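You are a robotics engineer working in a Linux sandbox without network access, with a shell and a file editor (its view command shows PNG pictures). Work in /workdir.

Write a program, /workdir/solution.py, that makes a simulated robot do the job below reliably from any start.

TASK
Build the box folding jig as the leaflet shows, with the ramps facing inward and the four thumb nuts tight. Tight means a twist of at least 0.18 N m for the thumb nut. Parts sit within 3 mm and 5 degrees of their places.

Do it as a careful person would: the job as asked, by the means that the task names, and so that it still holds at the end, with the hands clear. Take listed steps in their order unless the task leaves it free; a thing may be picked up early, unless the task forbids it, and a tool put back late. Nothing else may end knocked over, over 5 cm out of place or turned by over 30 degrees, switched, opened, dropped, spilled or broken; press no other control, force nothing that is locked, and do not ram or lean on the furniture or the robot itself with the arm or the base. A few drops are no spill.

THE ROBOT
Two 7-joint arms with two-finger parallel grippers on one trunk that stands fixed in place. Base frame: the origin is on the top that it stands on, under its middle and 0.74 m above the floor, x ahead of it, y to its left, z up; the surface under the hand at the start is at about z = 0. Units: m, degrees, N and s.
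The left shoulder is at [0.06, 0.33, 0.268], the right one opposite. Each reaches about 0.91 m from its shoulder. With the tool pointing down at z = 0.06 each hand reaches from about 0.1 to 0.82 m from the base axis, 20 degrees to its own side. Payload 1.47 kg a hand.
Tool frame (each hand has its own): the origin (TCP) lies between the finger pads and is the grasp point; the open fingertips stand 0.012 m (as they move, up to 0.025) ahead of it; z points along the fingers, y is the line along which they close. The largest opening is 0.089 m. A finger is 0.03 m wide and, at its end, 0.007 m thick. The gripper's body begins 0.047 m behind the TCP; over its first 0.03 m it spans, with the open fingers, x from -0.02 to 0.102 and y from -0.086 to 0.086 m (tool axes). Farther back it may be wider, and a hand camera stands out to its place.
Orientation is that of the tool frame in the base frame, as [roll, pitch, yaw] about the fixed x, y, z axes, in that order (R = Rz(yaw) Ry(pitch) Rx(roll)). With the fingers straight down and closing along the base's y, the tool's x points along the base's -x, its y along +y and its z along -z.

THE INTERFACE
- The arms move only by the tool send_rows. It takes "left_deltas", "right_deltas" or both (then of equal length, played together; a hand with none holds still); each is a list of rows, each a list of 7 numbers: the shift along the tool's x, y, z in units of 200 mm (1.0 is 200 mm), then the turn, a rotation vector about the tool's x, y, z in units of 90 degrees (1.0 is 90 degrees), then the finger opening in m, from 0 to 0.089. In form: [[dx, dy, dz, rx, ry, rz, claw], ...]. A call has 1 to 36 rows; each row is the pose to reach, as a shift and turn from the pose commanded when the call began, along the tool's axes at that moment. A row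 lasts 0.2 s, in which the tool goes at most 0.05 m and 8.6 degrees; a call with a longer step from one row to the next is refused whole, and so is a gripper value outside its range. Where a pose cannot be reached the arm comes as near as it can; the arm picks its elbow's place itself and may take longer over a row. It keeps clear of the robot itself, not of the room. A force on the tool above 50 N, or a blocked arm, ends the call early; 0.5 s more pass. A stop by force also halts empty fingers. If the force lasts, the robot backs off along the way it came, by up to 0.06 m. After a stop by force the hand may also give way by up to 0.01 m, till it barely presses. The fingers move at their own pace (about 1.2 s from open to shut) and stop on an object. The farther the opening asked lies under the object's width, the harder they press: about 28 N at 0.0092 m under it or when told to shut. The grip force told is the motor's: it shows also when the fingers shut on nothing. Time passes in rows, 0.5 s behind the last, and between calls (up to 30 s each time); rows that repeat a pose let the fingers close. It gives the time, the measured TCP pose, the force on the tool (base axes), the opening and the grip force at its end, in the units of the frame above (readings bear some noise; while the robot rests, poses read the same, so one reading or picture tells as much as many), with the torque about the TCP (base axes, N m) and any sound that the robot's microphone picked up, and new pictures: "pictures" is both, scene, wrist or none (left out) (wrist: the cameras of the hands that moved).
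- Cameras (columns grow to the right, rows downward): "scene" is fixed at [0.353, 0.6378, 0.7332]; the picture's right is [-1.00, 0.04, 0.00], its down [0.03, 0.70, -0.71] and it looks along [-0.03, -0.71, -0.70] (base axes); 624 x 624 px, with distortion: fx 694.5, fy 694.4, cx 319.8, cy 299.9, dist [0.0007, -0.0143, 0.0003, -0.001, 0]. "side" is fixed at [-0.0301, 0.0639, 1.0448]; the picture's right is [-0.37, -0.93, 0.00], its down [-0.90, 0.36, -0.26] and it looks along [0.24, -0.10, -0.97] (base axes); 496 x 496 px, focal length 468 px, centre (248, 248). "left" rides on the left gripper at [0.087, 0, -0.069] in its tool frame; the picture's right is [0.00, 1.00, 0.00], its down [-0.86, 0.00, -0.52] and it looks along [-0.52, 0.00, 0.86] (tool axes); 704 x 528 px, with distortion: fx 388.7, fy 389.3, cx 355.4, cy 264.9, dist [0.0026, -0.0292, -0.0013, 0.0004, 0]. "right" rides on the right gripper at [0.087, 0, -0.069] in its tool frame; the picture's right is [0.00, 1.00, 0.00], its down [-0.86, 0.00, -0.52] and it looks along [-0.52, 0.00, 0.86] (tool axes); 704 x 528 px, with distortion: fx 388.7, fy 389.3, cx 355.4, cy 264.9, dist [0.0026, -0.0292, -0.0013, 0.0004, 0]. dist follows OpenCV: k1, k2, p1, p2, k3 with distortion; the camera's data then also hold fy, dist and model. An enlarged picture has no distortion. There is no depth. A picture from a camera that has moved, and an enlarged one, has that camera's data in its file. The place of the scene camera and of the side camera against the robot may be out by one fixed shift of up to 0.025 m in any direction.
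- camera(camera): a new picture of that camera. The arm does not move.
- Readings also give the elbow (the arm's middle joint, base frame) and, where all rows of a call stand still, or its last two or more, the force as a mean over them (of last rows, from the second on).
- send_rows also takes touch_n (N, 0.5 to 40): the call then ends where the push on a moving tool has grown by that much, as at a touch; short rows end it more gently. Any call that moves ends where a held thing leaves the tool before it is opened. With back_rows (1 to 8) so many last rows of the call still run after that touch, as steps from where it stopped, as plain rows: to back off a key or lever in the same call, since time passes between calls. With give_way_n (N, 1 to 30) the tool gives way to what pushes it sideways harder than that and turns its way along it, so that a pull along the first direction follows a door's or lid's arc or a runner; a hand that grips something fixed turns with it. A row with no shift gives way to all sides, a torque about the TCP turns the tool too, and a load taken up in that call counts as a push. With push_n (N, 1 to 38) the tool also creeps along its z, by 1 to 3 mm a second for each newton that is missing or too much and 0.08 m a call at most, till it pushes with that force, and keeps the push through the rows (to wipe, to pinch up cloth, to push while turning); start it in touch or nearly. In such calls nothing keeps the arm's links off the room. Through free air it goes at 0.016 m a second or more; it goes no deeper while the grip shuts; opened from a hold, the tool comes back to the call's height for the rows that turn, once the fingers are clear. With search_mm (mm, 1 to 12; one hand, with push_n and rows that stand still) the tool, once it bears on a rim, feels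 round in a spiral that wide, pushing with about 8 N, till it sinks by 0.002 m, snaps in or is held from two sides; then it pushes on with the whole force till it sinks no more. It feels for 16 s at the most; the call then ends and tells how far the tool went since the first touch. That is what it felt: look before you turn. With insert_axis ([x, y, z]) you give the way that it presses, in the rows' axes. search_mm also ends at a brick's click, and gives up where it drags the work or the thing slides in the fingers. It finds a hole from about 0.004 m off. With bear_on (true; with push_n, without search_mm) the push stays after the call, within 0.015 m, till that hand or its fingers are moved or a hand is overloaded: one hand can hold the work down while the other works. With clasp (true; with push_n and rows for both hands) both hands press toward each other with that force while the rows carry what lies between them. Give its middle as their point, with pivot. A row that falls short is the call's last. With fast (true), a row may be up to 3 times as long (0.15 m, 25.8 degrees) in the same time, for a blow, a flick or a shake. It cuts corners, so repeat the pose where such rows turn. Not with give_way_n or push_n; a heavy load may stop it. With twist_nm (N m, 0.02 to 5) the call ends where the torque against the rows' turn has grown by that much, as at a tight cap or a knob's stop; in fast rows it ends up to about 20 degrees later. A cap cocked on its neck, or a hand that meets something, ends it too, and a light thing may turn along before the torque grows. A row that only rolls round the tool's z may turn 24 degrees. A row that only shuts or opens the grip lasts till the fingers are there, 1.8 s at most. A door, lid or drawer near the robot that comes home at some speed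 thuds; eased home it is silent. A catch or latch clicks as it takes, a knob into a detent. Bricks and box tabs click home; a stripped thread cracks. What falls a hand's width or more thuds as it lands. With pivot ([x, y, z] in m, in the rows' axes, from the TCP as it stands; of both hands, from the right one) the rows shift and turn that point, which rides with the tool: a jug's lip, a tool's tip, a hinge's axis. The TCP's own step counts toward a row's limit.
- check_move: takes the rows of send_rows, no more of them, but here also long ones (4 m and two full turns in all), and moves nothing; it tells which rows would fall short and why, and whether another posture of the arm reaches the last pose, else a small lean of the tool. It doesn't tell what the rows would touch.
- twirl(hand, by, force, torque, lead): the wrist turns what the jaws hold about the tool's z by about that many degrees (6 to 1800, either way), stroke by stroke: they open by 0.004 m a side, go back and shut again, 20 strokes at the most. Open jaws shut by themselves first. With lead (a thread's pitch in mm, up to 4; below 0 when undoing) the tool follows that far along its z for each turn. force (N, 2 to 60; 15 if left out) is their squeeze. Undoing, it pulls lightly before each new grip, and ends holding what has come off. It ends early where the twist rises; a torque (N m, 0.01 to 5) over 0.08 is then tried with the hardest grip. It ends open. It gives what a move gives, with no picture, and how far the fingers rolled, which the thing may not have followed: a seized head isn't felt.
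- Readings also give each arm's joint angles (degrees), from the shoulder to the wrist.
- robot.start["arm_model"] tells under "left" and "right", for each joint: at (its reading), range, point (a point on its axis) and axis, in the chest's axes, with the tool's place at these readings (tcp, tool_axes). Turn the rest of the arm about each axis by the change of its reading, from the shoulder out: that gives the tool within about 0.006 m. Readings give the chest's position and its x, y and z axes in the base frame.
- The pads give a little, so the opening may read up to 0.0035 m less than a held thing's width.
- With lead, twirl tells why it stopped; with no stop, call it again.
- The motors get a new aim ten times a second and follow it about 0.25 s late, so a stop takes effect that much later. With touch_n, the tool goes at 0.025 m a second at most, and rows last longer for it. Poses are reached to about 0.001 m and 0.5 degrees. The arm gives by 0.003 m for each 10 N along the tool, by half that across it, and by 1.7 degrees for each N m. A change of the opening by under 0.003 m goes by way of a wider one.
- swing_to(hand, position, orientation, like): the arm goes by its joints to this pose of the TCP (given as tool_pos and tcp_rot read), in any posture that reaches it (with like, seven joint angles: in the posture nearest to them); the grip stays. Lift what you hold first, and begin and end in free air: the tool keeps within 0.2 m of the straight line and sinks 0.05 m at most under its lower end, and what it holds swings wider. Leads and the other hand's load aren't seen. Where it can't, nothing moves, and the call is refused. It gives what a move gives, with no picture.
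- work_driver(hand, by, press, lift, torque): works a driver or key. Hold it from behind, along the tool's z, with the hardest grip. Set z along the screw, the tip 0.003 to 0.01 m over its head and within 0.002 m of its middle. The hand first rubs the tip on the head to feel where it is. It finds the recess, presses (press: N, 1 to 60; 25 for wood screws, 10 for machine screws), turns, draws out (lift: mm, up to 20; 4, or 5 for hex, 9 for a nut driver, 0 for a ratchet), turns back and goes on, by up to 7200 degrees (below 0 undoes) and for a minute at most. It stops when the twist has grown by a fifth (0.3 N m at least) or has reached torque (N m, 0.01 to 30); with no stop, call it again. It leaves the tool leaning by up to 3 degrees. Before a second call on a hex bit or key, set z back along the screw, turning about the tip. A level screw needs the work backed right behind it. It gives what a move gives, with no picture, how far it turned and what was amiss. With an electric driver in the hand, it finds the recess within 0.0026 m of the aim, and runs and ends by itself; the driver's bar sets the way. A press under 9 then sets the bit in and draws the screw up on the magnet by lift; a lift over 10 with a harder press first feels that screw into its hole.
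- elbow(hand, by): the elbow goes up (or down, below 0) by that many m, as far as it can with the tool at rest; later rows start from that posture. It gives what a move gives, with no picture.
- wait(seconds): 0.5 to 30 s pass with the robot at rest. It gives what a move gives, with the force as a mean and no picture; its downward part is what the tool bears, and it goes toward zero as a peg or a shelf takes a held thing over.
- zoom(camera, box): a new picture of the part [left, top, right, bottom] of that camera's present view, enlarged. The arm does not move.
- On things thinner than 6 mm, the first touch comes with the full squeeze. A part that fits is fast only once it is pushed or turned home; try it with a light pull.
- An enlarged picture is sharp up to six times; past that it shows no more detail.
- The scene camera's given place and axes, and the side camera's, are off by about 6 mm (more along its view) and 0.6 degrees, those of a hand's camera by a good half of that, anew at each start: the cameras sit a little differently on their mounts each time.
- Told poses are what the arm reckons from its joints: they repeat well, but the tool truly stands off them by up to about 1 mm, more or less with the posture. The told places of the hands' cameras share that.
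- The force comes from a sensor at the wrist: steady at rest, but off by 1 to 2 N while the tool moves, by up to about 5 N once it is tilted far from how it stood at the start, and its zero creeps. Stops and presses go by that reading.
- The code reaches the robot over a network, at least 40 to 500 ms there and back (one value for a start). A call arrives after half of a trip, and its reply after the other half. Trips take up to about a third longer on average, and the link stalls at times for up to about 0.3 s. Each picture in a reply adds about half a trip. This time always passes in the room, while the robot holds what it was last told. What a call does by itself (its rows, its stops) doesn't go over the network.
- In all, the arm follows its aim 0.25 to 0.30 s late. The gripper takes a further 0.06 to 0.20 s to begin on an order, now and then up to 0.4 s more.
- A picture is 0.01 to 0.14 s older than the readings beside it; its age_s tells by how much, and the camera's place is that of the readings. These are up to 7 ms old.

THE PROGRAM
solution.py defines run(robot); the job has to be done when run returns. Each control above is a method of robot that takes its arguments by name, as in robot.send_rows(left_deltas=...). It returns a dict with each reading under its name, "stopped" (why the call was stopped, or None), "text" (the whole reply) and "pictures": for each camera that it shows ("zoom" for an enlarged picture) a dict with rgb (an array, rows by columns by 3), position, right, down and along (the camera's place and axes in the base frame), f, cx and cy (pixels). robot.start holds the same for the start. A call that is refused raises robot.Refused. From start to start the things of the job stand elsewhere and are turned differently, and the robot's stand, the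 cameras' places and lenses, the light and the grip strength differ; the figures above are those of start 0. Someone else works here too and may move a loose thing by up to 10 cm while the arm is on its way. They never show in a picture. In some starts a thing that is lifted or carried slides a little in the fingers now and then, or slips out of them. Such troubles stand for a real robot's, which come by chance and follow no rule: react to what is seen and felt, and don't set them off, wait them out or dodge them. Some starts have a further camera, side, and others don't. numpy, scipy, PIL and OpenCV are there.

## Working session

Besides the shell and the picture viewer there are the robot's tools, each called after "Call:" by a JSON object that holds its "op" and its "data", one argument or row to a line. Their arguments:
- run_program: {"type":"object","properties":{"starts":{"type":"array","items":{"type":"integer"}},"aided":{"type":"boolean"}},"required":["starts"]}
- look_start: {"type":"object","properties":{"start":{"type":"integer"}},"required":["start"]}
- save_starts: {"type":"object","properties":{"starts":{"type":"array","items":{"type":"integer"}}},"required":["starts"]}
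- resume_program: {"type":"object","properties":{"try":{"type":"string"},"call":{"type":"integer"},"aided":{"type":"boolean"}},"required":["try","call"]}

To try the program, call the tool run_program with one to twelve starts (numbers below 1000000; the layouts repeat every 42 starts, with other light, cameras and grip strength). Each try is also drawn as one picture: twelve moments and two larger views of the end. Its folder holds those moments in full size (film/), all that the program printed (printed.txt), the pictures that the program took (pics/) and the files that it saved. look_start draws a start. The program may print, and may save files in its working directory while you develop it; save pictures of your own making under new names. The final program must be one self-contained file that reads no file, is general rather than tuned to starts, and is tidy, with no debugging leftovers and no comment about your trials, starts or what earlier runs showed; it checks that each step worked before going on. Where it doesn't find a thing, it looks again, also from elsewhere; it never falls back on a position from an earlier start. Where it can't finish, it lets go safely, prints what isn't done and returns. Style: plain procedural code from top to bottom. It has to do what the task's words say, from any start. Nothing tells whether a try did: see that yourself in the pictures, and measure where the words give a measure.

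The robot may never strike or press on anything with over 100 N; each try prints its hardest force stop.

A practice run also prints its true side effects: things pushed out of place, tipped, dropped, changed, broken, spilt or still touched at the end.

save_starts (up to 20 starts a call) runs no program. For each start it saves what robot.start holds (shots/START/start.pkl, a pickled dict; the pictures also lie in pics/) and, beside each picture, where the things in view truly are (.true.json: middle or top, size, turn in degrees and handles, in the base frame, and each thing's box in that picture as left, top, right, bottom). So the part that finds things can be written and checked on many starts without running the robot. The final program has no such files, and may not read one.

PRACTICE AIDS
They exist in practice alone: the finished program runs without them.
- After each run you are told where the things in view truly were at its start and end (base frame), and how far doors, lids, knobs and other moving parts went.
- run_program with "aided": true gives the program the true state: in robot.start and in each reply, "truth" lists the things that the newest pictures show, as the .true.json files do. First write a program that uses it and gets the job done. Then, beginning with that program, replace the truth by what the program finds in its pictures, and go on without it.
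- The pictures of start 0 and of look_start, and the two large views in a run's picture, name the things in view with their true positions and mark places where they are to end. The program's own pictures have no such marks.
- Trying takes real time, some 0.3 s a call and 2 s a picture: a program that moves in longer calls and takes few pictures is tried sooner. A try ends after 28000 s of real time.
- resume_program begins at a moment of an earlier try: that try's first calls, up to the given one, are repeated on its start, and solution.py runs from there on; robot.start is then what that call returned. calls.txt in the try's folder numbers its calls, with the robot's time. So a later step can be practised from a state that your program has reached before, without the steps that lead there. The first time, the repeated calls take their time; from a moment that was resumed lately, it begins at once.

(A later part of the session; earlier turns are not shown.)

```bash
cd /workdir && wc -l src/*.py && cat src/1_shapes.py src/2_motion.py
```

```text
  241 src/1_shapes.py
  315 src/2_motion.py
  187 src/3_seeing.py
  244 src/4_finding.py
  131 src/5_grips.py
  443 src/6_job.py
 1561 total
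"""Builds the box folding jig: long fences, short fences, corner clamps, thumb nuts.

Lengths are in millimetres and angles in degrees. A pose is a 4 x 4 matrix.
"""
from itertools import product
from types import SimpleNamespace

import cv2
import numpy as np
from scipy.optimize import least_squares
from scipy.spatial import ConvexHull
from scipy.spatial.transform import Rotation

HANDS = ("left", "right")
OTHER = {"left": "right", "right": "left"}
PARTS = {"long fence": 2, "short fence": 2, "clamp": 4, "nut": 4}
CORNERS = ((1, 1), (-1, 1), (-1, -1), (1, -1))

BOARD_TOP = 8.0
DECK = 28.0
PIN_TOP = 42.0
CLAMP_SEAT = 44.0
NUT_SEAT = 56.0
STUD_TOP = 72.0
THREAD_LENGTH = 8.0
THREAD_PITCH = 1.25
NUT_TORQUE = 0.26

CAMERA_IN_TOOL = np.array([87.0, 0.0, -69.0])
CAMERA_LEAN = 31.0
PARK_POSTURE = np.array([-40.0, -35.0, 0.0, 125.0, 0.0, 90.0, 0.0])
MOST_CALLS = 1500


class GiveUp(Exception):
    """The job cannot be finished."""


# ---------------------------------------------------------------- poses

def frame(shift=(0, 0, 0), turn=(0, 0, 0)):
    pose = np.eye(4)
    pose[:3, :3] = cv2.Rodrigues(np.radians(np.asarray(turn, float)))[0]
    pose[:3, 3] = shift
    return pose


def spin(angle):
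    return frame(turn=(0, 0, angle))


def raised(pose, height):
    return frame((0, 0, height)) @ pose


def inverse(pose):
    return np.linalg.inv(pose)


def apply(pose, points):
    return np.asarray(points, float) @ pose[:3, :3].T + pose[:3, 3]


def difference(start, end):
    """Shift and turn that lead from one pose to another, in the axes of the first."""
    step = inverse(start) @ end
    return np.r_[step[:3, 3], Rotation.from_matrix(step[:3, :3]).as_rotvec(degrees=True)]


def apart(start, end):
    step = difference(start, end)
    return np.linalg.norm(step[:3]), np.linalg.norm(step[3:])


def tilt_of(pose):
    return np.degrees(np.arccos(np.clip(pose[2, 2], -1, 1)))


def yaw_of(pose):
    return np.degrees(np.arctan2(pose[1, 0], pose[0, 0]))


def unit(vectors):
    return vectors / (np.linalg.norm(vectors, axis=-1, keepdims=True) + 1e-12)


POINT_DOWN = frame(turn=(180, 0, 0))


# ---------------------------------------------------------------- shapes

def solid(corners):
    """A convex body as its corners and its bounding planes."""
    corners = np.array(corners, float)
    return corners, np.unique(ConvexHull(corners).equations.round(6) + 0.0, axis=0)


def block(x_span, y_span, z_span):
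    return solid(list(product(x_span, y_span, z_span)))


def drum(x, y, radius, z_span, sides=12):
    return solid([(x + radius * np.cos(a), y + radius * np.sin(a), z)
                  for a in np.arange(sides) * 2 * np.pi / sides for z in z_span])


def placed(solids, pose):
    return [(apply(pose, corners), planes @ inverse(pose)) for corners, planes in solids]


def edge(*corners, step=2.5):
    """Points along a chain of straight edges, each followed by its direction."""
    rows = []
    for start, end in zip(np.array(corners[:-1], float), np.array(corners[1:], float)):
        count = max(2, int(np.linalg.norm(end - start) / step) - 1)
        rows += [np.r_[start + (end - start) * (k + 1) / (count + 1), unit(end - start)]
                 for k in range(count)]
    return np.array(rows)


def outline(corners, z, step=2.5):
    return edge(*[(x, y, z) for x, y in [*corners, corners[0]]], step=step)


def ring(x, y, z, radius, count):
    a = np.arange(count) * 2 * np.pi / count
    return np.c_[x + radius * np.cos(a), y + radius * np.sin(a), np.full(count, z),
                 -np.sin(a), np.cos(a), np.zeros(count)]


def shape(solids, edges, posts=(), roughness=0.12):
    """Posts are upright cylinders (x, y, radius, foot, top) whose outline depends on the view."""
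    corners = np.vstack([body[0] for body in solids])
    middle = (corners.min(0) + corners.max(0)) / 2
    return SimpleNamespace(solids=solids, edges=np.vstack(edges), posts=posts, corners=corners,
                           middle=middle, roughness=roughness)


def fence_shape(half, height):
    """Origin under the middle of the foot; the ramp faces -y."""
    body = half - 19
    profile = [(15, 16), (15, height), (-1, height), (-15, height - 15), (-15, 16)]
    edges = [outline([(half * sx, 15 * sy) for sx, sy in CORNERS], 0, 3.5)]
    edges += [edge((-body, y, z), (body, y, z), step=3.5) for y, z in profile[1:4]]
    for end in (-1, 1):
        edges.append(edge(*[(end * body, y, z) for y, z in profile + profile[:1]]))
        edges.append(edge((end * body, -15, 16), (end * half, -15, 16),
                          (end * half, 15, 16), (end * body, 15, 16)))
        edges += [edge((end * half, y, 0), (end * half, y, 16)) for y in (-15, 15)]
        edges.append(ring(end * (half - 10), 0, 16, 4.75, 16))
    return shape([block((-half, half), (-15, 15), (0, 16)),
                  solid([(x, y, z) for x in (-body, body)
                         for y, z in profile[1:4] + [(-15, 0), (15, 0)]])], edges)


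def clamp_shape():
    """Origin under the hole; the arms run along -x and -y."""
    plan = [(12, 12), (-42, 12), (-42, -12), (-12, -12), (-12, -42), (12, -42)]
    edges = [outline(plan, 0), outline(plan, 12), ring(0, 0, 12, 4.85, 20)]
    edges += [edge((x, y, 0), (x, y, 12)) for x, y in plan]
    return shape([block((-42, 12), (-12, 12), (0, 12)), block((-12, 12), (-42, 12), (0, 12))], edges)


def nut_shape():
    edges = [ring(0, 0, 0, 14.65, 79), ring(0, 0, 14, 14.65, 79), ring(0, 0, 14, 4.15, 28)]
    return shape([drum(0, 0, 14.65, (0, 14), 36)], edges, [(0, 0, 14.9, 0, 14)], roughness=0.4)


def base_shape():
    """Origin on the table under the middle; x runs along the long fences."""
    solids = [block((-130, 130), (-110, 110), (0, DECK - 0.7))]
    edges = [outline([(130 * sx, 110 * sy) for sx, sy in CORNERS], DECK - 0.7, 6),
             outline([(80 * sx, 60 * sy) for sx, sy in CORNERS], DECK + 1.2, 3)]
    posts = []
    for sx, sy in CORNERS:
        for x, y in ((65 * sx, 78 * sy), (98 * sx, 45 * sy)):
            solids.append(drum(x, y, 4, (DECK, PIN_TOP), 6))
            edges.append(ring(x, y, PIN_TOP, 2.8, 8))
        x, y = 101 * sx, 81 * sy
        solids += [drum(x, y, 12, (DECK, CLAMP_SEAT)), drum(x, y, 3.9, (CLAMP_SEAT, STUD_TOP), 8)]
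        edges += [ring(x, y, CLAMP_SEAT, 11.9, 16), ring(x, y, STUD_TOP, 3, 10)]
        posts.append((x, y, 3.95, CLAMP_SEAT + 4, STUD_TOP - 2))
    return shape(solids, edges, posts, roughness=0.2)


def board_shape():
    return shape([block((-140, 140), (-90, 90), (0, BOARD_TOP))],
                 [outline([(140 * sx, 90 * sy) for sx, sy in CORNERS], z, 8) for z in (0, BOARD_TOP)],
                 roughness=0.6)


SHEET = frame(turn=(0, -60, 0))
DRAWINGS = [(193, 150, 28, 40), (193, 50, 28, 40), (193, -50, 28, 40), (193, -150, 28, 40),
            (57, 150, 28, 40), (75, 25, 45, 62), (71, -127, 58, 70), (291, 78, 14, 130)]


def leaflet_shape():
    """Origin under the sheet's lower edge. In the frame SHEET, x runs up the sheet; DRAWINGS are
    the middles and half sizes of what is printed there."""
    edges = [edge(*apply(SHEET, [(x + dx * sx, y + dy * sy, 0) for sx, sy in CORNERS + CORNERS[:1]]), step=8)
             for x, y, dx, dy in ((157, 0, 151, 210), (71, -127, 51, 61))]
    return shape([solid([(x, y, z) for x, z in ((0, 0), (196, 0), (160, 267), (154, 267))
                         for y in (-210, 210)])], edges, roughness=1.0)


SHAPES = {"long fence": fence_shape(75, 52), "short fence": fence_shape(55, 44), "clamp": clamp_shape(),
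          "nut": nut_shape(), "base": base_shape(), "board": board_shape(), "leaflet": leaflet_shape()}

SEATS = {
    "long fence": [frame((0, 78, DECK)), frame((0, -78, DECK), (0, 0, 180))],
    "short fence": [frame((98, 0, DECK), (0, 0, -90)), frame((-98, 0, DECK), (0, 0, 90))],
    "clamp": [frame((101 * sx, 81 * sy, CLAMP_SEAT), (0, 0, 90 * k))
              for k, (sx, sy) in enumerate(CORNERS)],
    "nut": [frame((101 * sx, 81 * sy, NUT_SEAT)) for sx, sy in CORNERS],
}

TRUNK = [block((-70, 82), (-34, 34), (45, 95)), drum(15, 0, 52, (0, 60)),
         solid([(x + dx, dy, z) for x, z in ((20, 60), (-110, 760))
                for dx, dy in product((-22, 22), repeat=2)])]
TRUNK += [drum(60, y, radius, (0, top)) for y in (-330, 330) for radius, top in ((66, 14), (46, 200))]


def fingertip_lead(opening):
    """How far the fingertips stand ahead of the TCP; the fingers swing on 55 mm links."""
    return np.sqrt(55 ** 2 - (opening / 2 - 9) ** 2) - 30


FINGER_PROFILE = ((0, 7), (6, 7), (12, 11), (21, 11), (30, 12), (38, 16), (47, 24), (56, 34), (70, 42))


def finger_points(opening):
    """Points on both fingers and their links, in the tool frame."""
    return np.array([(x, side * (opening / 2 + share * thick), fingertip_lead(opening) - back)
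                     for side in (-1, 1) for back, thick in FINGER_PROFILE
                     for share in (0, 1) for x in (-15, -5, 5, 15)])


HAND_BALLS = np.array([(0, y, -66, 21) for y in (-48, -24, 0, 24, 48)]
                      + [(0, y, z, 39) for y in (-16, 16) for z in (-100, -125)]
                      + [(0, 0, z, 44) for z in (-155, -185, -215, -245, -270)]
                      + [(89, 0, -76, 24), (68, 0, -98, 20), (46, 0, -115, 20)], float)


# ---------------------------------------------------------------- the arms and their room

def read_arm(start, hand):
    model = start["arm_model"][hand]
    chest = 1000 * np.array(start["chest position"])
    tool = frame(1000 * np.array(model["tcp"]) + chest)
    tool[:3, :3] = Rotation.from_matrix(np.array(model["tool_axes"]).T).as_matrix()
    axes = unit(np.array(model["axis"], float))
    limits = np.array(model["range"], float)
    return SimpleNamespace(at=np.array(model["at"]), low=limits[:, 0] + 3, high=limits[:, 1] - 3,
                           points=1000 * np.array(model["point"]) + chest, axes=axes, tool=tool,
                           skews=np.array([np.cross(np.eye(3), axis) for axis in axes]))


def arm_at(arm, postures):
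    """Tool poses, joint points and joint axes for a batch of postures."""
    angles = np.radians(np.atleast_2d(postures) - arm.at)[..., None, None]
    turns = np.eye(3) + np.sin(angles) * arm.skews + (1 - np.cos(angles)) * (arm.skews @ arm.skews)
    links = np.tile(np.eye(4), (len(angles), 7, 1, 1))
    links[..., :3, :3] = turns
    links[..., :3, 3] = arm.points - np.einsum("njab,jb->nja", turns, arm.points)
    for joint in range(1, 7):
        links[:, joint] = links[:, joint - 1] @ links[:, joint]
    points = np.einsum("njab,jb->nja", links[..., :3, :3], arm.points) + links[..., :3, 3]
    return links[:, 6] @ arm.tool, points, np.einsum("njab,jb->nja", links[..., :3, :3], arm.axes)


def solve_arm(arm, targets, seeds, rounds=14, free_wrist=0):
    """Postures near the seeds that put the tool at the targets, and which of them do."""
    targets, postures = np.array(targets), np.array(seeds, float)
    for turn in range(rounds):
        tools, points, axes = arm_at(arm, postures)
        twist = Rotation.from_matrix(targets[:, :3, :3] @ tools[:, :3, :3].transpose(0, 2, 1))
        error = np.c_[targets[:, :3, 3] - tools[:, :3, 3], 250 * twist.as_rotvec()]
        levers = np.concatenate([np.cross(axes, tools[:, None, :3, 3] - points), 250 * axes], axis=2)
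        damping = (25 + 0.02 * (error ** 2).sum(1))[:, None, None] * np.eye(6)
        for _ in range(2):
            pull = np.linalg.solve(levers.transpose(0, 2, 1) @ levers + damping, error[..., None])
            step = np.degrees(levers @ pull)[..., 0]
            levers[((postures <= arm.low) & (step < 0)) | ((postures >= arm.high) & (step > 0))] = 0
        postures += step * np.minimum(1, 25 / (np.abs(step).max(1, keepdims=True) + 1e-9))
        if turn < free_wrist:
            rest = np.degrees((twist.as_rotvec() * axes[:, 6]).sum(1))
            postures[:, 6] = (postures[:, 6] + 0.6 * rest + 180) % 360 - 180
        postures = np.clip(postures, arm.low, arm.high)
    return postures, np.linalg.norm(error, axis=1) < 1


def arm_balls(arm, postures):
    """Centres and radii of balls that cover the arm: 8 up to the elbow, 6 of the forearm, the hand."""
    tools, points, axes = arm_at(arm, postures)
    shoulder, upper, elbow, wrist = (points[:, joint] for joint in (1, 2, 3, 4))
    forearm = axes[:, 4] * np.sign(((elbow - wrist) * axes[:, 4]).sum(1, keepdims=True))
    centres = [shoulder - [0, 0, drop] for drop in (200, 130, 65, 0)]
    centres += [shoulder + share * (upper - shoulder) for share in (0.25, 0.5, 0.75)] + [elbow]
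    centres += [wrist + back * forearm for back in (290, 230, 170, 115, 60, 0)]
    hand = np.einsum("nab,kb->nka", tools[:, :3, :3], HAND_BALLS[:, :3]) + tools[:, None, :3, 3]
    radii = np.r_[48, 48, 58, 72, 62, 55, 58, 72, 58, 48, 48, 48, 55, 62, HAND_BALLS[:, 3]]
    return np.concatenate([np.stack(centres, axis=1), hand], axis=1), radii


def gap_to(solids, points, radii=0.0):
    """Least distance from the solids for each batch of points or balls, counted up to 40 mm."""
    radii = np.broadcast_to(radii, points.shape[1:2])
    low, high = points.min(1) - radii.max() - 40, points.max(1) + radii.max() + 40
    gaps = np.full(len(points), 40.0)
    for corners, planes in solids:
        near = ((low < corners.max(0)) & (high > corners.min(0))).all(1)
        if near.any():
            distance = (points[near] @ planes[:, :3].T + planes[:, 3]).max(2) - radii
            gaps[near] = np.minimum(gaps[near], distance.min(1))
    return gaps


def spread(poses, points):
    poses = np.asarray(poses)
    return np.einsum("nab,kb->nka", poses[:, :3, :3], points) + poses[:, None, :3, 3]


def pose_of(job, part):
    if part.hand:
        return tool_pose(job, part.hand) @ part.pose
    return part.pose if part.seat is None else job.base @ part.pose


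def obstacles(job, without=None):
    solids = TRUNK + job.walls + job.leaflet + job.boards
    if job.base is not None:
        solids = solids + placed(SHAPES["base"].solids, job.base)
    for part in job.parts:
        if part is not without:
            solids = solids + placed(SHAPES[part.kind].solids, pose_of(job, part))
    return solids


def held_by(job, hand):
    return next((part for part in job.parts if part.hand == hand), None)


def ball_gap(first, first_radii, second, second_radii):
    distance = np.linalg.norm(first[:, :, None] - second[:, None], axis=3)
    return (distance - first_radii[:, None] - second_radii).min((1, 2))


def arm_gap(job, hand, postures, solids, other_posture):
    """Room between the arm (without its fingers) and the solids, itself and the other arm."""
    centres, radii = arm_balls(job.arms[hand], postures)
    gaps = [gap_to(solids, centres[:, 6:], radii[6:]), (centres[:, 4:, 2] - radii[4:]).min(1),
            ball_gap(centres[:, 12:], radii[12:], centres[:, :6], radii[:6]) + 12]
    if other_posture is not None:
        other, _ = arm_balls(job.arms[OTHER[hand]], other_posture)
        gaps.append(ball_gap(centres[:, 4:], radii[4:], other, radii))
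    return np.min(gaps, axis=0)


def strain(arm, postures):
    """How awkward postures are: near the joints' limits, twisted, or stretched out."""
    room = np.minimum(postures - arm.low, arm.high - postures)
    return ((np.clip(1 - room / 18, 0, 1) ** 2).sum(1) * 2 + np.abs(postures[:, [2, 4]]).sum(1) / 70
            + np.clip((55 - postures[:, 3]) / 12, 0, None) + np.clip((-60 - postures[:, 1]) / 15, 0, None))


def reach_options(job, hand, entries, ends, solids, other_posture=PARK_POSTURE):
    """For each pair of poses: cost and entry posture of the best way to go straight between them."""
    arm, count = job.arms[hand], len(entries)
    if not count:
        return np.zeros(0), np.zeros((0, 7))
    entries, ends = np.array(entries), np.array(ends)
    offset = entries[:, :3, 3] - 200 * entries[:, :3, 2] - arm.points[0]
    bearing = np.degrees(np.arctan2(offset[:, 1], offset[:, 0])) * arm.axes[0, 2]
    styles = np.array([(0, -10, 0, 125, 0, 60, 0), (-45, -10, 50, 135, 10, 55, 0),
                       (45, -10, -50, 135, -10, 55, 0), (-95, 45, 105, 160, -65, 50, 0),
                       (95, 45, -105, 160, 65, 50, 0), (0, 20, 0, 165, 140, 10, 0),
                       (0, 20, 0, 165, -140, 10, 0)], float)
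    seeds = np.tile(styles, (count, 1, 1))
    seeds[..., 0] += bearing[:, None]
    first, good = solve_arm(arm, entries.repeat(len(styles), 0), seeds.reshape(-1, 7), 28, 12)
    last, arrives = solve_arm(arm, ends.repeat(len(styles), 0), first, 9)
    good &= arrives & (np.abs(last - first).max(1) < 50)
    costs = np.full(len(good), np.inf)
    if good.any():
        gap = np.minimum(arm_gap(job, hand, first[good], solids, other_posture),
                         arm_gap(job, hand, last[good], solids, other_posture))
        cost = (np.maximum(strain(arm, first[good]), strain(arm, last[good]))
                + np.abs(first[good] - posture_of(job, hand)).max(1) / 150
                + 4 * np.clip(1 - gap / 30, 0, 1) ** 2)
        costs[good] = np.where(gap > 4, cost, np.inf)
    for refused_hand, posture in job.refused:
        if refused_hand == hand:
            costs[np.abs(first - posture).max(1) < 12] += 30
    best = costs.reshape(count, -1).argmin(1) + np.arange(count) * len(styles)
    return costs[best], first[best]


# ---------------------------------------------------------------- moving

def call(job, name, **arguments):
    job.calls += 1
    if job.calls == MOST_CALLS:
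        raise GiveUp("too many attempts were needed")
    reply = getattr(job.robot, name)(**arguments)
    if "left_tool_pos" in reply:
        job.reading = reply
    return reply


def tool_pose(job, hand):
    pose = frame(1000 * np.array(job.reading[hand + "_tool_pos"]))
    pose[:3, :3] = Rotation.from_euler("xyz", job.reading[hand + "_tcp_rot"], degrees=True).as_matrix()
    return pose


def posture_of(job, hand):
    return np.array(job.reading[hand + "_joint angles"], float)


def opening_of(job, hand):
    return 1000 * job.reading[hand + "_width"]


def send(job, hand, steps, **options):
    """Plays shifts and turns from the present aim and keeps track of the new aim."""
    rows = [[*(np.asarray(step) / [200, 200, 200, 90, 90, 90]).tolist(), float(job.claw[hand]) / 1000]
            for step in steps]
    reply = call(job, "send_rows", **{hand + "_deltas": rows}, **options)
    job.aim[hand] = job.aim[hand] @ frame(steps[-1][:3], steps[-1][3:])
    shift, turn = apart(job.aim[hand], tool_pose(job, hand))
    arrived = not reply["stopped"] and shift < 3 and turn < 2
    if not arrived or "push_n" in options:
        job.aim[hand] = tool_pose(job, hand)
    return arrived


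def glide(job, hand, target, stride=25.0, **options):
    """Moves the tool straight to a pose and tells whether it got there."""
    whole = difference(job.aim[hand], target)
    count = np.ceil(max(np.linalg.norm(whole[:3]) / stride, np.linalg.norm(whole[3:]) / 7))
    count = int(np.clip(count, 1, 35))
    return send(job, hand, [whole * min(1, (k + 1) / count) for k in range(count + 1)], **options)


def set_claw(job, hand, opening):
    job.claw[hand] = np.clip(opening, 0, 89)
    send(job, hand, np.zeros((2, 6)))


def between(start, end):
    count = int(np.abs(end - start).max() / 3) + 2
    return np.linspace(start, end, count)


def swing_gap(job, hand, postures, solids, other_posture):
    """Room around the whole arm, its fingers and its load, at each posture."""
    points = finger_points(opening_of(job, hand))[::3]
    load = held_by(job, hand)
    if load:
        points = np.vstack([points, apply(load.pose, SHAPES[load.kind].edges[::4, :3])])
    points = spread(arm_at(job.arms[hand], postures)[0], points)
    return np.min([gap_to(solids, points), points[..., 2].min(1),
                   arm_gap(job, hand, postures, solids, other_posture)], axis=0)


def routes(job, hand, goal, other_posture):
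    """Yields chains of postures that lead clear of everything to the goal, plain ones first."""
    arm, start = job.arms[hand], posture_of(job, hand)
    solids = obstacles(job, held_by(job, hand))
    ends = np.array([start, goal])
    margin = min(18, swing_gap(job, hand, ends, solids, other_posture).min() - 1.5)
    tools = arm_at(arm, ends)[0]
    chains = [[]]
    for shift in ((0, 0, 60), (0, 0, 140), (-70, 0, 100), (70, 0, 100), (0, 0, 230)):
        (up, over), _ = solve_arm(arm, frame(shift) @ tools, ends)
        chains += [[up], [over], [up, over]]
    for bearing in ((start[0] + goal[0]) / 2, start[0], goal[0], 0):
        middle = np.r_[bearing, PARK_POSTURE[1:6], (start[6] + goal[6]) / 2]
        chains += [[middle]] + [[chain[0], middle, chain[1]] for chain in chains[3:16:3]]
    for chain in chains:
        stops = [start, *chain, goal]
        if all(swing_gap(job, hand, between(a, b), solids, other_posture).min() >= margin
               for a, b in zip(stops, stops[1:])):
            yield stops


def legs(arm, start, end, depth=0):
    """Cuts a swing into pieces in which the tool stays near the straight line."""
    path = arm_at(arm, np.linspace(start, end, 9))[0][:, :3, 3]
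    bow = np.linalg.norm(path - np.linspace(path[0], path[-1], 9), axis=1).max()
    sag = min(path[0, 2], path[-1, 2]) - path[:, 2].min()
    if depth >= 3 or (bow < 90 and sag < 25 and np.abs(end - start)[:6].max() < 100):
        return [end]
    middle = (start + end) / 2
    return legs(arm, start, middle, depth + 1) + legs(arm, middle, end, depth + 1)


def swing(job, hand, posture, pose=None):
    pose = arm_at(job.arms[hand], posture)[0][0] if pose is None else pose
    try:
        reply = call(job, "swing_to", hand=hand, position=(pose[:3, 3] / 1000).tolist(), like=posture.tolist(),
                     orientation=Rotation.from_matrix(pose[:3, :3]).as_euler("xyz", degrees=True).tolist())
    except job.robot.Refused:
        return False
    arrived = not reply["stopped"] and apart(pose, tool_pose(job, hand))[0] < 4
    job.aim[hand] = pose if arrived else tool_pose(job, hand)
    return arrived


def has_slipped(job, hand):
    part = held_by(job, hand)
    return part is not None and opening_of(job, hand) < 9


def travel(job, hand, goal, pose=None, clear_other=True):
    """Takes the arm through free air to a posture; the other arm makes way if it has to."""
    other = OTHER[hand]
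    if clear_other:
        mine, radii = arm_balls(job.arms[hand], between(posture_of(job, hand), goal))
        theirs, _ = arm_balls(job.arms[other], posture_of(job, other))
        if ball_gap(mine, radii, theirs[:, 5:], radii[5:]).min() < 90:
            park(job, other)
    for skip in range(3):
        found = [stops for _, stops in zip(range(1 + 2 * skip), routes(job, hand, goal, posture_of(job, other)))]
        if not found:
            break
        stops = found[-1]
        way = [leg for a, b in zip(stops, stops[1:]) for leg in legs(job.arms[hand], a, b)]
        if all(swing(job, hand, leg) for leg in way[:-1]) and swing(job, hand, goal, pose):
            return True
        if has_slipped(job, hand) or job.reading["stopped"]:
            return False
    job.refused.append((hand, goal))
    return False


def park(job, hand):
    now = posture_of(job, hand)
    goal = np.r_[PARK_POSTURE[:6], np.clip(now[6], -150, 150)]
    return np.abs(now - goal).max() < 12 or travel(job, hand, goal, clear_other=False)


def go_and_face(job, hands, point, distance, leans=(8, 20), bearings=range(0, 360, 30)):
    """Points a hand's camera at a point from above and returns that hand, or None."""
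    sight = frame(CAMERA_IN_TOOL, (0, -CAMERA_LEAN, 0)) @ frame((0, 0, distance))
    poses = [frame(point, (0, 0, bearing)) @ POINT_DOWN @ frame(turn=(0, -lean, 0)) @ inverse(sight)
             for lean in leans for bearing in bearings]
    choices = []
    for hand in hands:
        costs, postures = reach_options(job, hand, poses, poses, obstacles(job, held_by(job, hand)))
        costs += np.repeat(np.arange(len(leans)), len(bearings))
        choices += [(cost, hand, posture, pose) for cost, posture, pose in zip(costs, postures, poses) if cost < 20]
    for _, hand, posture, pose in sorted(choices, key=lambda choice: choice[0])[:3]:
        if travel(job, hand, posture, pose):
            return hand
    return None
```

```bash
cd /workdir && cat src/5_grips.py src/6_job.py | head -420
```

```text
# ---------------------------------------------------------------- choosing grips

LIFT = 70.0


def grip_places(kind):
    """Where a part can be held: a frame (y across the part, z toward the hand), the width there,
    how far the fingers may reach past it, how far they may lean, and a cost."""
    if kind == "nut":
        return [(frame((0, 0, 7)), 29.5, (4.7, 1.5, -2.5), 45, 0)]
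    if kind == "clamp":
        return [(frame((-5.3, -5.3, 6), (0, 0, -45)), 48.5, (4, 1), 0, 0)] + [
            (spin(yaw) @ frame((-31, 0, 6)), 24, (4, 1), 45, 3) for yaw in (0, 90)]
    body, _, height = SHAPES[kind].solids[1][0].max(0)
    places = []
    for x in (0, 13 - body, body - 13):
        places += [(frame((x, 0, 24)), 30, (11, -2), 45, abs(x) / 12),
                   (frame((x, 0, 12), (180, 0, 0)), 30, (11,), 45, abs(x) / 12)]
        places += [(frame((x, 0, height / 2), (roll, 0, 0)), height, (12.5, 5.5), 30, abs(x) / 12)
                   for roll in (90, -90)]
    return places


def grips_of(kind):
    """Poses of the tool in a part's frame."""
    grips = []
    for place, width, depths, most, cost in grip_places(kind):
        for lean, depth, facing in product(range(-most, most + 1, 15), depths, (0, 180)):
            aside, angle = np.clip(lean / 4, -10, 10), np.radians(abs(lean))
            beyond = (depth - (15 - abs(aside)) * np.sin(angle)) / np.cos(angle)
            pose = (place @ spin(facing) @ POINT_DOWN @ frame(turn=(0, lean, 0))
                    @ frame((aside, 0, beyond - fingertip_lead(width))))
            room = min(gap_to(SHAPES[kind].solids, spread([pose], finger_points(width + 8)))[0],
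                       gap_to(SHAPES[kind].solids, spread([pose], HAND_BALLS[:, :3]), HAND_BALLS[:, 3])[0] - 4)
            if room > 2:
                grips.append(SimpleNamespace(pose=pose, width=width, upright=place[2, 2] > 0.9,
                                             cost=cost + abs(lean) / 10 + 2 * depths.index(depth) ** 2))
    return grips


GRIPS = {kind: grips_of(kind) for kind in PARTS}


def present_grip(part):
    return SimpleNamespace(pose=inverse(part.pose), width=part.width, cost=0)


def ways(job, hand, part, poses, grips, spares):
    """The ways, cheapest first, in which a hand can come down on a part in one of these poses with
    one of these grips, with the fingers open by one of the spares more than the part is wide."""
    found, solids = [], obstacles(job, part)
    twins = [spin(yaw) for yaw in range(0, 360, 15 if part.kind == "nut" else 360)]
    for (index, pose), twin, grip in product(enumerate(poses), twins, grips):
        tool = pose @ twin @ grip.pose
        if tool[2, 2] < -0.62 and abs(tool[2, 1]) < 0.62:
            misses = sum(np.less(apart(tool, missed), (6, 12)).all() for missed in job.missed)
            up = unit((0, 0, 1) - tool[2, 1] * tool[:3, 1])
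            found += [SimpleNamespace(hand=hand, index=index, pose=pose @ twin, grip=grip, tool=tool, up=up,
                                      entry=frame(LIFT * up) @ tool, opening=grip.width + spare,
                                      cost=grip.cost + 6 * (1 + tool[2, 2]) + (spares[0] - spare) / 6 + 3 * misses)
                      for spare in spares]
    fingers = {opening: finger_points(opening) for opening in {size for way in found for size in (way.opening, way.grip.width)}}
    clear = []
    for first in range(0, len(found), 200):
        batch = found[first:first + 200]
        shut = np.array([apply(way.tool, fingers[way.grip.width]) for way in batch])
        wide = np.array([apply(way.tool, fingers[way.opening]) for way in batch])
        ups = np.array([way.up for way in batch])[:, None]
        below = np.minimum(gap_to(solids, np.hstack([shut, wide])), shut[..., 2].min(1))
        beside = gap_to(solids, np.hstack([wide + rise * ups for rise in (4, 20, 40)]))
        for way, low, side in zip(batch, below, beside):
            way.cost += 6 * max(0, 1 - side / 5.5) ** 2
            if low > 0.6 and side > 1.2:
                clear.append(way)
    clear.sort(key=lambda way: way.cost)
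    good = []
    for first in range(0, len(clear), 120):
        batch = clear[first:first + 120]
        costs, postures = reach_options(job, hand, [way.entry for way in batch], [way.tool for way in batch], solids)
        for way, cost, posture in zip(batch, costs, postures):
            way.cost, way.posture = way.cost + cost, posture
        good += [way for way in batch if way.cost < 60]
        if len(good) > 30:
            break
    return sorted(good, key=lambda way: way.cost)


def second_grips(kind, grip):
    """Upright grips, the best first, that the other hand can take while this grip holds."""
    first = np.vstack([apply(grip.pose, finger_points(grip.width + 10)), apply(grip.pose, HAND_BALLS[:, :3])])
    radii = np.r_[np.zeros(len(first) - len(HAND_BALLS)), HAND_BALLS[:, 3]]
    rated = []
    for other in GRIPS[kind]:
        if other.upright:
            second = apply(other.pose, np.vstack([finger_points(other.width + 20), HAND_BALLS[:, :3]]))
            bodies = ball_gap(first[None, radii > 0], radii[radii > 0], second[None, radii > 0], radii[radii > 0])[0]
            if bodies > 15 and ball_gap(first[None], radii, second[None], radii)[0] > 8:
                rated.append((other.cost + max(0, 45 - bodies) / 5, other))
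    return sorted(rated, key=lambda entry: entry[0])


def best_pick(job, part, targets):
    """The best way to pick a part up, counting what it then takes to bring it to one of the targets."""
    choices = []
    for hand in HANDS:
        picks = {id(way.grip): way for way in reversed(ways(job, hand, part, [part.pose], GRIPS[part.kind], (16, 8)))}
        grips = [way.grip for way in picks.values()]
        puts = {id(way.grip): way.cost for way in reversed(ways(job, hand, part, targets, grips, (7,)))}
        for key, way in picks.items():
            passes = [] if way.grip.upright else second_grips(part.kind, way.grip)
            way.cost += min(puts.get(key, 25 if way.grip.upright else 50), 25 + passes[0][0] if passes else 50)
            choices.append(way)
    return min(choices, key=lambda way: way.cost, default=None)


def free_places(job, part, roll):
    """Poses in which a part can lie flat and free between the arms, the best first."""
    poses = np.array([frame((x, y, ground_at(job, (x, y))), (0, 0, yaw)) @ resting(part.kind, roll)
                      for x, y in [job.base[:2, 3], *product(range(200, 500, 40), range(-360, 361, 40))]
                      for yaw in yaw_of(job.base) + np.arange(0, 360, 45)])
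    points = spread(poses, SHAPES[part.kind].edges[::3, :3])
    middles = points.mean(1, keepdims=True)
    even = np.ptp(ground_at(job, points + 10 * unit(points - middles)), axis=1) < 1
    points[..., 2] = points[..., 2].min(1, keepdims=True) + 5
    upright = [body for body in obstacles(job, part) if body[0][:, 2].max() > BOARD_TOP + 1]
    room = np.where(points[:, 0, 2] > DECK,
                    gap_to([body for body in upright if body[0][:, 2].max() > DECK], points), gap_to(upright, points))
    costs = np.linalg.norm(middles[:, 0, :2] - (320, 0), axis=1) - 6 * room
    return [poses[k] for k in costs.argsort() if even[k] and room[k] > 12][:32]


# ---------------------------------------------------------------- looking around

SURVEY = (("left", (500, -30)), ("left", (220, -30)), ("left", (260, 380)), ("left", (500, 330)),
          ("right", (500, -300)), ("right", (260, -280)), ("right", (480, -600)), ("right", (170, -580)))


def look_at(job, hands, point, distance, **angles):
    """A list with one view of a point of the table, or with none if no hand gets there."""
    hand = go_and_face(job, hands, (point[0], point[1], 0), distance, **angles)
    return [take_view(job, hand)] if hand else []


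def look_from_two_sides(job, point, distance, turn=0):
    hands = [hand for hand in HANDS if held_by(job, hand)] or HANDS
    views = look_at(job, hands, point, distance, bearings=range(turn, turn + 360, 45))
    if views:
        facing = int(yaw_of(tool_pose(job, views[0].hand)))
        views += look_at(job, hands, point, distance, leans=(25, 12), bearings=range(facing + 90, facing + 271, 30))
    return views


def look_everywhere(job, lean):
    return [view for hand, point in SURVEY for view in look_at(job, [hand], point, 470, leans=(lean, lean + 12))]


def calibration_views(job, hand):
    """Views of the base with the wrist turned three ways."""
    poses = [frame((*job.base[:2, 3], 190), (0, 0, yaw)) @ POINT_DOWN for yaw in range(0, 360, 30)]
    costs, postures = reach_options(job, hand, poses, poses, obstacles(job))
    views = []
    for wrist in np.array([120, 0, -120]) * (1 if posture_of(job, hand)[6] > 0 else -1):
        best = np.argmin(costs + np.abs(postures[:, 6] - wrist) / 10)
        if costs[best] < 20 and travel(job, hand, postures[best], poses[best]):
            views.append(take_view(job, hand))
        else:
            views += look_at(job, [hand], job.base[:2, 3], 350, leans=(20, 35), bearings=range(wrist, wrist + 120, 20))
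    return views


def survey(job):
    """Finds the base, the leaflet, the walls, the boards and the parts, and how the cameras sit.
    Till the room has been seen, the hands keep high and away from the table's rim."""
    job.walls, job.leaflet = [wall(0, 680), wall(1, 610)], [block((200, 900), (-1200, 1200), (0, 280))]
    for hand in HANDS:
        glide(job, hand, raised(job.aim[hand], max(0, 340 - job.aim[hand][2, 3])), 45)
    views = []
    for lean in (8, 22, -8):
        views += look_everywhere(job, lean)
        bases = views and sweep(job, views, "base", range(0, 180, 4))
        leaflets = views and sweep(job, views, "leaflet", range(-45, 46, 3))
        if bases and leaflets:
            break
    if not bases:
        raise GiveUp("the jig's base was not found")
    job.base = bases[0]
    job.leaflet = [body for pose in leaflets for body in placed(SHAPES["leaflet"].solids, pose)]
    find_walls(job, views)
    views += calibration_views(job, "right") + calibration_views(job, "left")
    job.base, _ = fit(job, views, "base", job.base, LEVEL, reaches=(14, 12, 10, 8, 6, 4, 3, 2, 2, 2),
                      mount_slack=(3, 3, 5, 0.3, 0.3, 0.3))
    job.leaflet = [body for pose in leaflets
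                   for body in placed(SHAPES["leaflet"].solids, fit(job, views, "leaflet", pose, LEVEL)[0])]
    job.boards = [body for pose in sweep(job, views, "board", range(0, 180, 3), 2)
                  for body in placed(SHAPES["board"].solids, pose)]
    for kind in ("short fence", "clamp", "long fence", "nut"):
        find_parts(job, views, kind)


def loose_parts(job, kinds):
    return [part for part in job.parts if part.kind in kinds and part.seat is None and not part.hand]


def search(job, kind):
    """Looks for a missing part: where one was last seen, on the jig, then all over the table."""
    for turn, lean in ((0, 8), (20, 22), (10, -8)):
        for point, distance in ((job.last_seen, 380), (job.base[:3, 3], 440), (None, None)):
            views = look_from_two_sides(job, point, distance, turn) if distance else look_everywhere(job, lean)
            find_parts(job, views, kind)
            if loose_parts(job, [kind]):
                return
    raise GiveUp(f"a {kind} was not found")


def follow_base(job, views):
    """Corrects the base's pose by these views; False if they do not show it there."""
    screens = [body for part in job.parts for body in placed(SHAPES[part.kind].solids, pose_of(job, part))]
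    guess = frame((*job.base[:2, 3], 0), (0, 0, yaw_of(job.base)))
    pose, support = fit(job, views, "base", guess, (2, 2, 0.4, 0.02, 0.02, 0.5), screens + TRUNK, (7, 5, 4, 3, 2, 2))
    if support > 0.4:
        job.base = pose
    return support > 0.4


def find_base_again(job):
    views = look_from_two_sides(job, job.base[:3, 3], 440)
    if views and not follow_base(job, views):
        job.base = (sweep(job, views, "base", range(0, 360, 4)) + [job.base])[0]


def look_again(job, hand, part):
    """Checks from close by that a loose part lies where it was seen, and refines its pose."""
    view, before = take_view(job, hand), part.pose
    guesses = [before] + lying_poses(job, part.kind, middle_of(part.kind, before))
    pose, quality = locate(job, [view], part, guesses, 20)
    if quality < 0.45:
        forget(job, part)
        find_parts(job, [view], part.kind)
        return False
    if np.linalg.norm(middle_of(part.kind, pose) - middle_of(part.kind, before)) > 4:
        part.views = []
    part.views = [view] + part.views[:2]
    screens = screens_for(job, part.views, middle_of(part.kind, pose), part)
    part.pose = levelled(job, part.kind, fit(job, part.views, part.kind, pose, LOOSE, screens, (2, 2, 2))[0])
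    return True


def turned_round(kind, poses):
    """A fence looks much the same with its ramp on the other side, so that is always tried too."""
    return poses + [pose @ spin(180) for pose in poses if "fence" in kind]


def check_hold(job, part):
    """Measures how a part sits in the fingers and returns the view, or None if it is gone."""
    hand, tool = part.hand, tool_pose(job, part.hand)
    if has_slipped(job, hand):
        forget(job, part)
        set_claw(job, hand, 89)
        return None
    view, pads = take_view(job, hand), tool @ frame((0, 0, 15))
    guesses = [pads @ frame((0, 0, slide), (0, tip, 0)) @ inverse(pads) @ tool @ part.pose
               for tip in (0, -12, 12, -25, 25, -45, 45) for slide in (0, -4, 4, 9)]
    pose, quality = locate(job, [view], part, turned_round(part.kind, guesses), 12, (3, 0.7, 3, 1, 5, 1.5), tool)
    if quality > 0.3:
        part.pose = inverse(tool) @ pose
    return view


def check_seat(job, part, views):
    """Whether a part sits in its place; if it does not, it counts as loose again."""
    seat = job.base @ part.pose
    pose, quality = locate(job, views, part, turned_round(part.kind, [seat, raised(seat, 12)]), 6, (2, 2, 2, 2, 2, 2))
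    shift, turn = apart(seat, pose)
    if quality > 0.35 and shift < 3 and (tilt_of(pose) if part.kind == "nut" else turn) < 5:
        return True
    part.pose, part.seat, part.tight, part.views = pose, None, False, views
    if quality < 0.45:
        forget(job, part)
    return False


# ---------------------------------------------------------------- handling parts

HOVER = {"long fence": 24, "short fence": 24, "clamp": 42, "nut": 18}


def go_to(job, way):
    """Brings a hand to the start of a way."""
    hand, part = way.hand, held_by(job, way.hand)
    shift, turn = apart(tool_pose(job, hand), way.entry)
    if shift < 30 and turn < 20 and np.abs(posture_of(job, hand) - way.posture).max() < 35:
        return glide(job, hand, way.entry)
    return travel(job, hand, way.posture, way.entry)


def withdraw(job, hand, direction=(0, 0, 1), distance=LIFT):
    return glide(job, hand, frame(np.multiply(direction, distance)) @ job.aim[hand], 20)


def take_hold(job, part, way):
    """Goes in by touch from the start of a way, closes the fingers and tells whether they hold the part."""
    set_claw(job, way.hand, way.opening)
    glide(job, way.hand, way.tool, 5, touch_n=6)
    if apart(tool_pose(job, way.hand), way.tool)[0] < 3:
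        set_claw(job, way.hand, 0)
        if abs(opening_of(job, way.hand) - way.grip.width) < 6:
            return True
        set_claw(job, way.hand, way.opening)
    job.missed.append(way.tool)
    return False


def pick_up(job, part, way, targets):
    for _ in range(3):
        if not go_to(job, way) or not look_again(job, way.hand, part):
            return
        looked, way = way, best_pick(job, part, targets)
        if way is None:
            return
        if way.hand == looked.hand and apart(way.entry, looked.entry)[0] < 20:
            break
    if not go_to(job, way):
        return
    if take_hold(job, part, way):
        part.hand, part.pose, part.width = way.hand, inverse(way.grip.pose), way.grip.width
    withdraw(job, way.hand, way.up)
    if not part.hand:
        set_claw(job, way.hand, 89)


def release(job, part, direction=(0, 0, 1)):
    hand = part.hand
    part.pose, part.hand, part.views = pose_of(job, part), None, []
    set_claw(job, hand, max(part.width, opening_of(job, hand)) + 7)
    withdraw(job, hand, direction)
    set_claw(job, hand, 89)


def sink_onto(job, hand, goal, feel):
    """Lowers a held part by touch and tells whether it went all the way down."""
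    lag = (job.aim[hand] - tool_pose(job, hand))[:2, 3]
    glide(job, hand, frame((*lag, -0.8)) @ goal, 3, touch_n=5)
    if feel and tool_pose(job, hand)[2, 3] - goal[2, 3] > 2.5 and not has_slipped(job, hand):
        send(job, hand, np.zeros((2, 6)), push_n=8, search_mm=3, insert_axis=(-job.aim[hand][2, :3]).tolist())
    return tool_pose(job, hand)[2, 3] - goal[2, 3] < 2.5


def fit_in_place(job, part, way, seat):
    """Carries a part over its pins or its stud, lines it up by sight, lowers it and lets go."""
    hand, place = way.hand, inverse(job.base) @ way.pose
    if not go_to(job, way):
        return
    for attempt in range(3):
        for height in (HOVER[part.kind], None):
            view = check_hold(job, part)
            if view is None:
                return
            if not follow_base(job, [view]) and height:
                find_base_again(job)
                return
            goal = job.base @ place @ inverse(part.pose)
            if np.greater(apart(goal, way.tool), (6, 8)).any():
                glide(job, hand, way.entry)
                return
            if height:
                glide(job, hand, raised(goal, height), 12)
        if sink_onto(job, hand, goal, attempt > 0):
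            release(job, part)
            part.pose, part.seat = place, seat
            views = [take_view(job, hand)]
            follow_base(job, views)
            check_seat(job, part, views)
            return
        glide(job, hand, raised(goal, LIFT), 15)
    job.missed.append(way.tool)
    put_aside(job, part)


def put_aside(job, part, rolls=(0, 90, -90, 180)):
    """Lays a held part down at a free place, where either hand can take it afresh."""
    for roll in rolls:
        for way in ways(job, part.hand, part, free_places(job, part, roll), [present_grip(part)], (10,))[:3]:
            if go_to(job, way):
                if check_hold(job, part):
                    glide(job, way.hand, raised(way.pose @ inverse(part.pose), -2), 4, touch_n=5)
                    release(job, part, way.up)
                return True
    return False


def meetings(job, part):
    """Pairs of ways, the best first, by which both hands can hold a part in the air."""
    giver, taker, solids = part.hand, OTHER[part.hand], obstacles(job, part)
    held, pairs = present_grip(part), []
    for extra, grip in second_grips(part.kind, held)[:3]:
        level = Rotation.align_vectors([(0, 0, -1)], [held.pose[:3, 2] + grip.pose[:3, 2]])[0].as_rotvec(degrees=True)
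        poses = np.array([frame((x, y, z), (0, 0, yaw)) @ frame(turn=level) @ frame(-SHAPES[part.kind].middle)
                          for x, y, z, yaw in product((280, 370), (-60, 60), (170, 260), range(0, 360, 30))])
        gives, takes = poses @ held.pose, poses @ grip.pose
        entries = takes @ frame((0, 0, -LIFT))
        give_costs, give_postures = reach_options(job, giver, gives, gives @ frame((0, 0, -LIFT)), solids, None)
        take_costs, take_postures = reach_options(job, taker, entries, takes, solids, None)
        first, radii = arm_balls(job.arms[giver], give_postures)
        second, _ = arm_balls(job.arms[taker], solve_arm(job.arms[taker], takes, take_postures)[0])
        room = np.minimum(ball_gap(first[:, :14], radii[:14], second, radii),
                          ball_gap(second[:, :14], radii[:14], first, radii))
        for k, cost in enumerate(extra + give_costs + take_costs + np.clip(120 - room, 0, None) / 15):
            if cost < 30 and room[k] > 40:
                pairs.append((cost, SimpleNamespace(hand=giver, entry=gives[k], posture=give_postures[k]),
                              SimpleNamespace(hand=taker, entry=entries[k], posture=take_postures[k], grip=grip,
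                                              opening=grip.width + 20)))
    return sorted(pairs, key=lambda pair: pair[0])


def hand_over(job, part):
    """Passes a part that was picked up on its side to the other hand, which takes it upright."""
    for _, give, take in meetings(job, part)[:3]:
        if not (go_to(job, give) and travel(job, take.hand, take.posture, take.entry, clear_other=False)):
```

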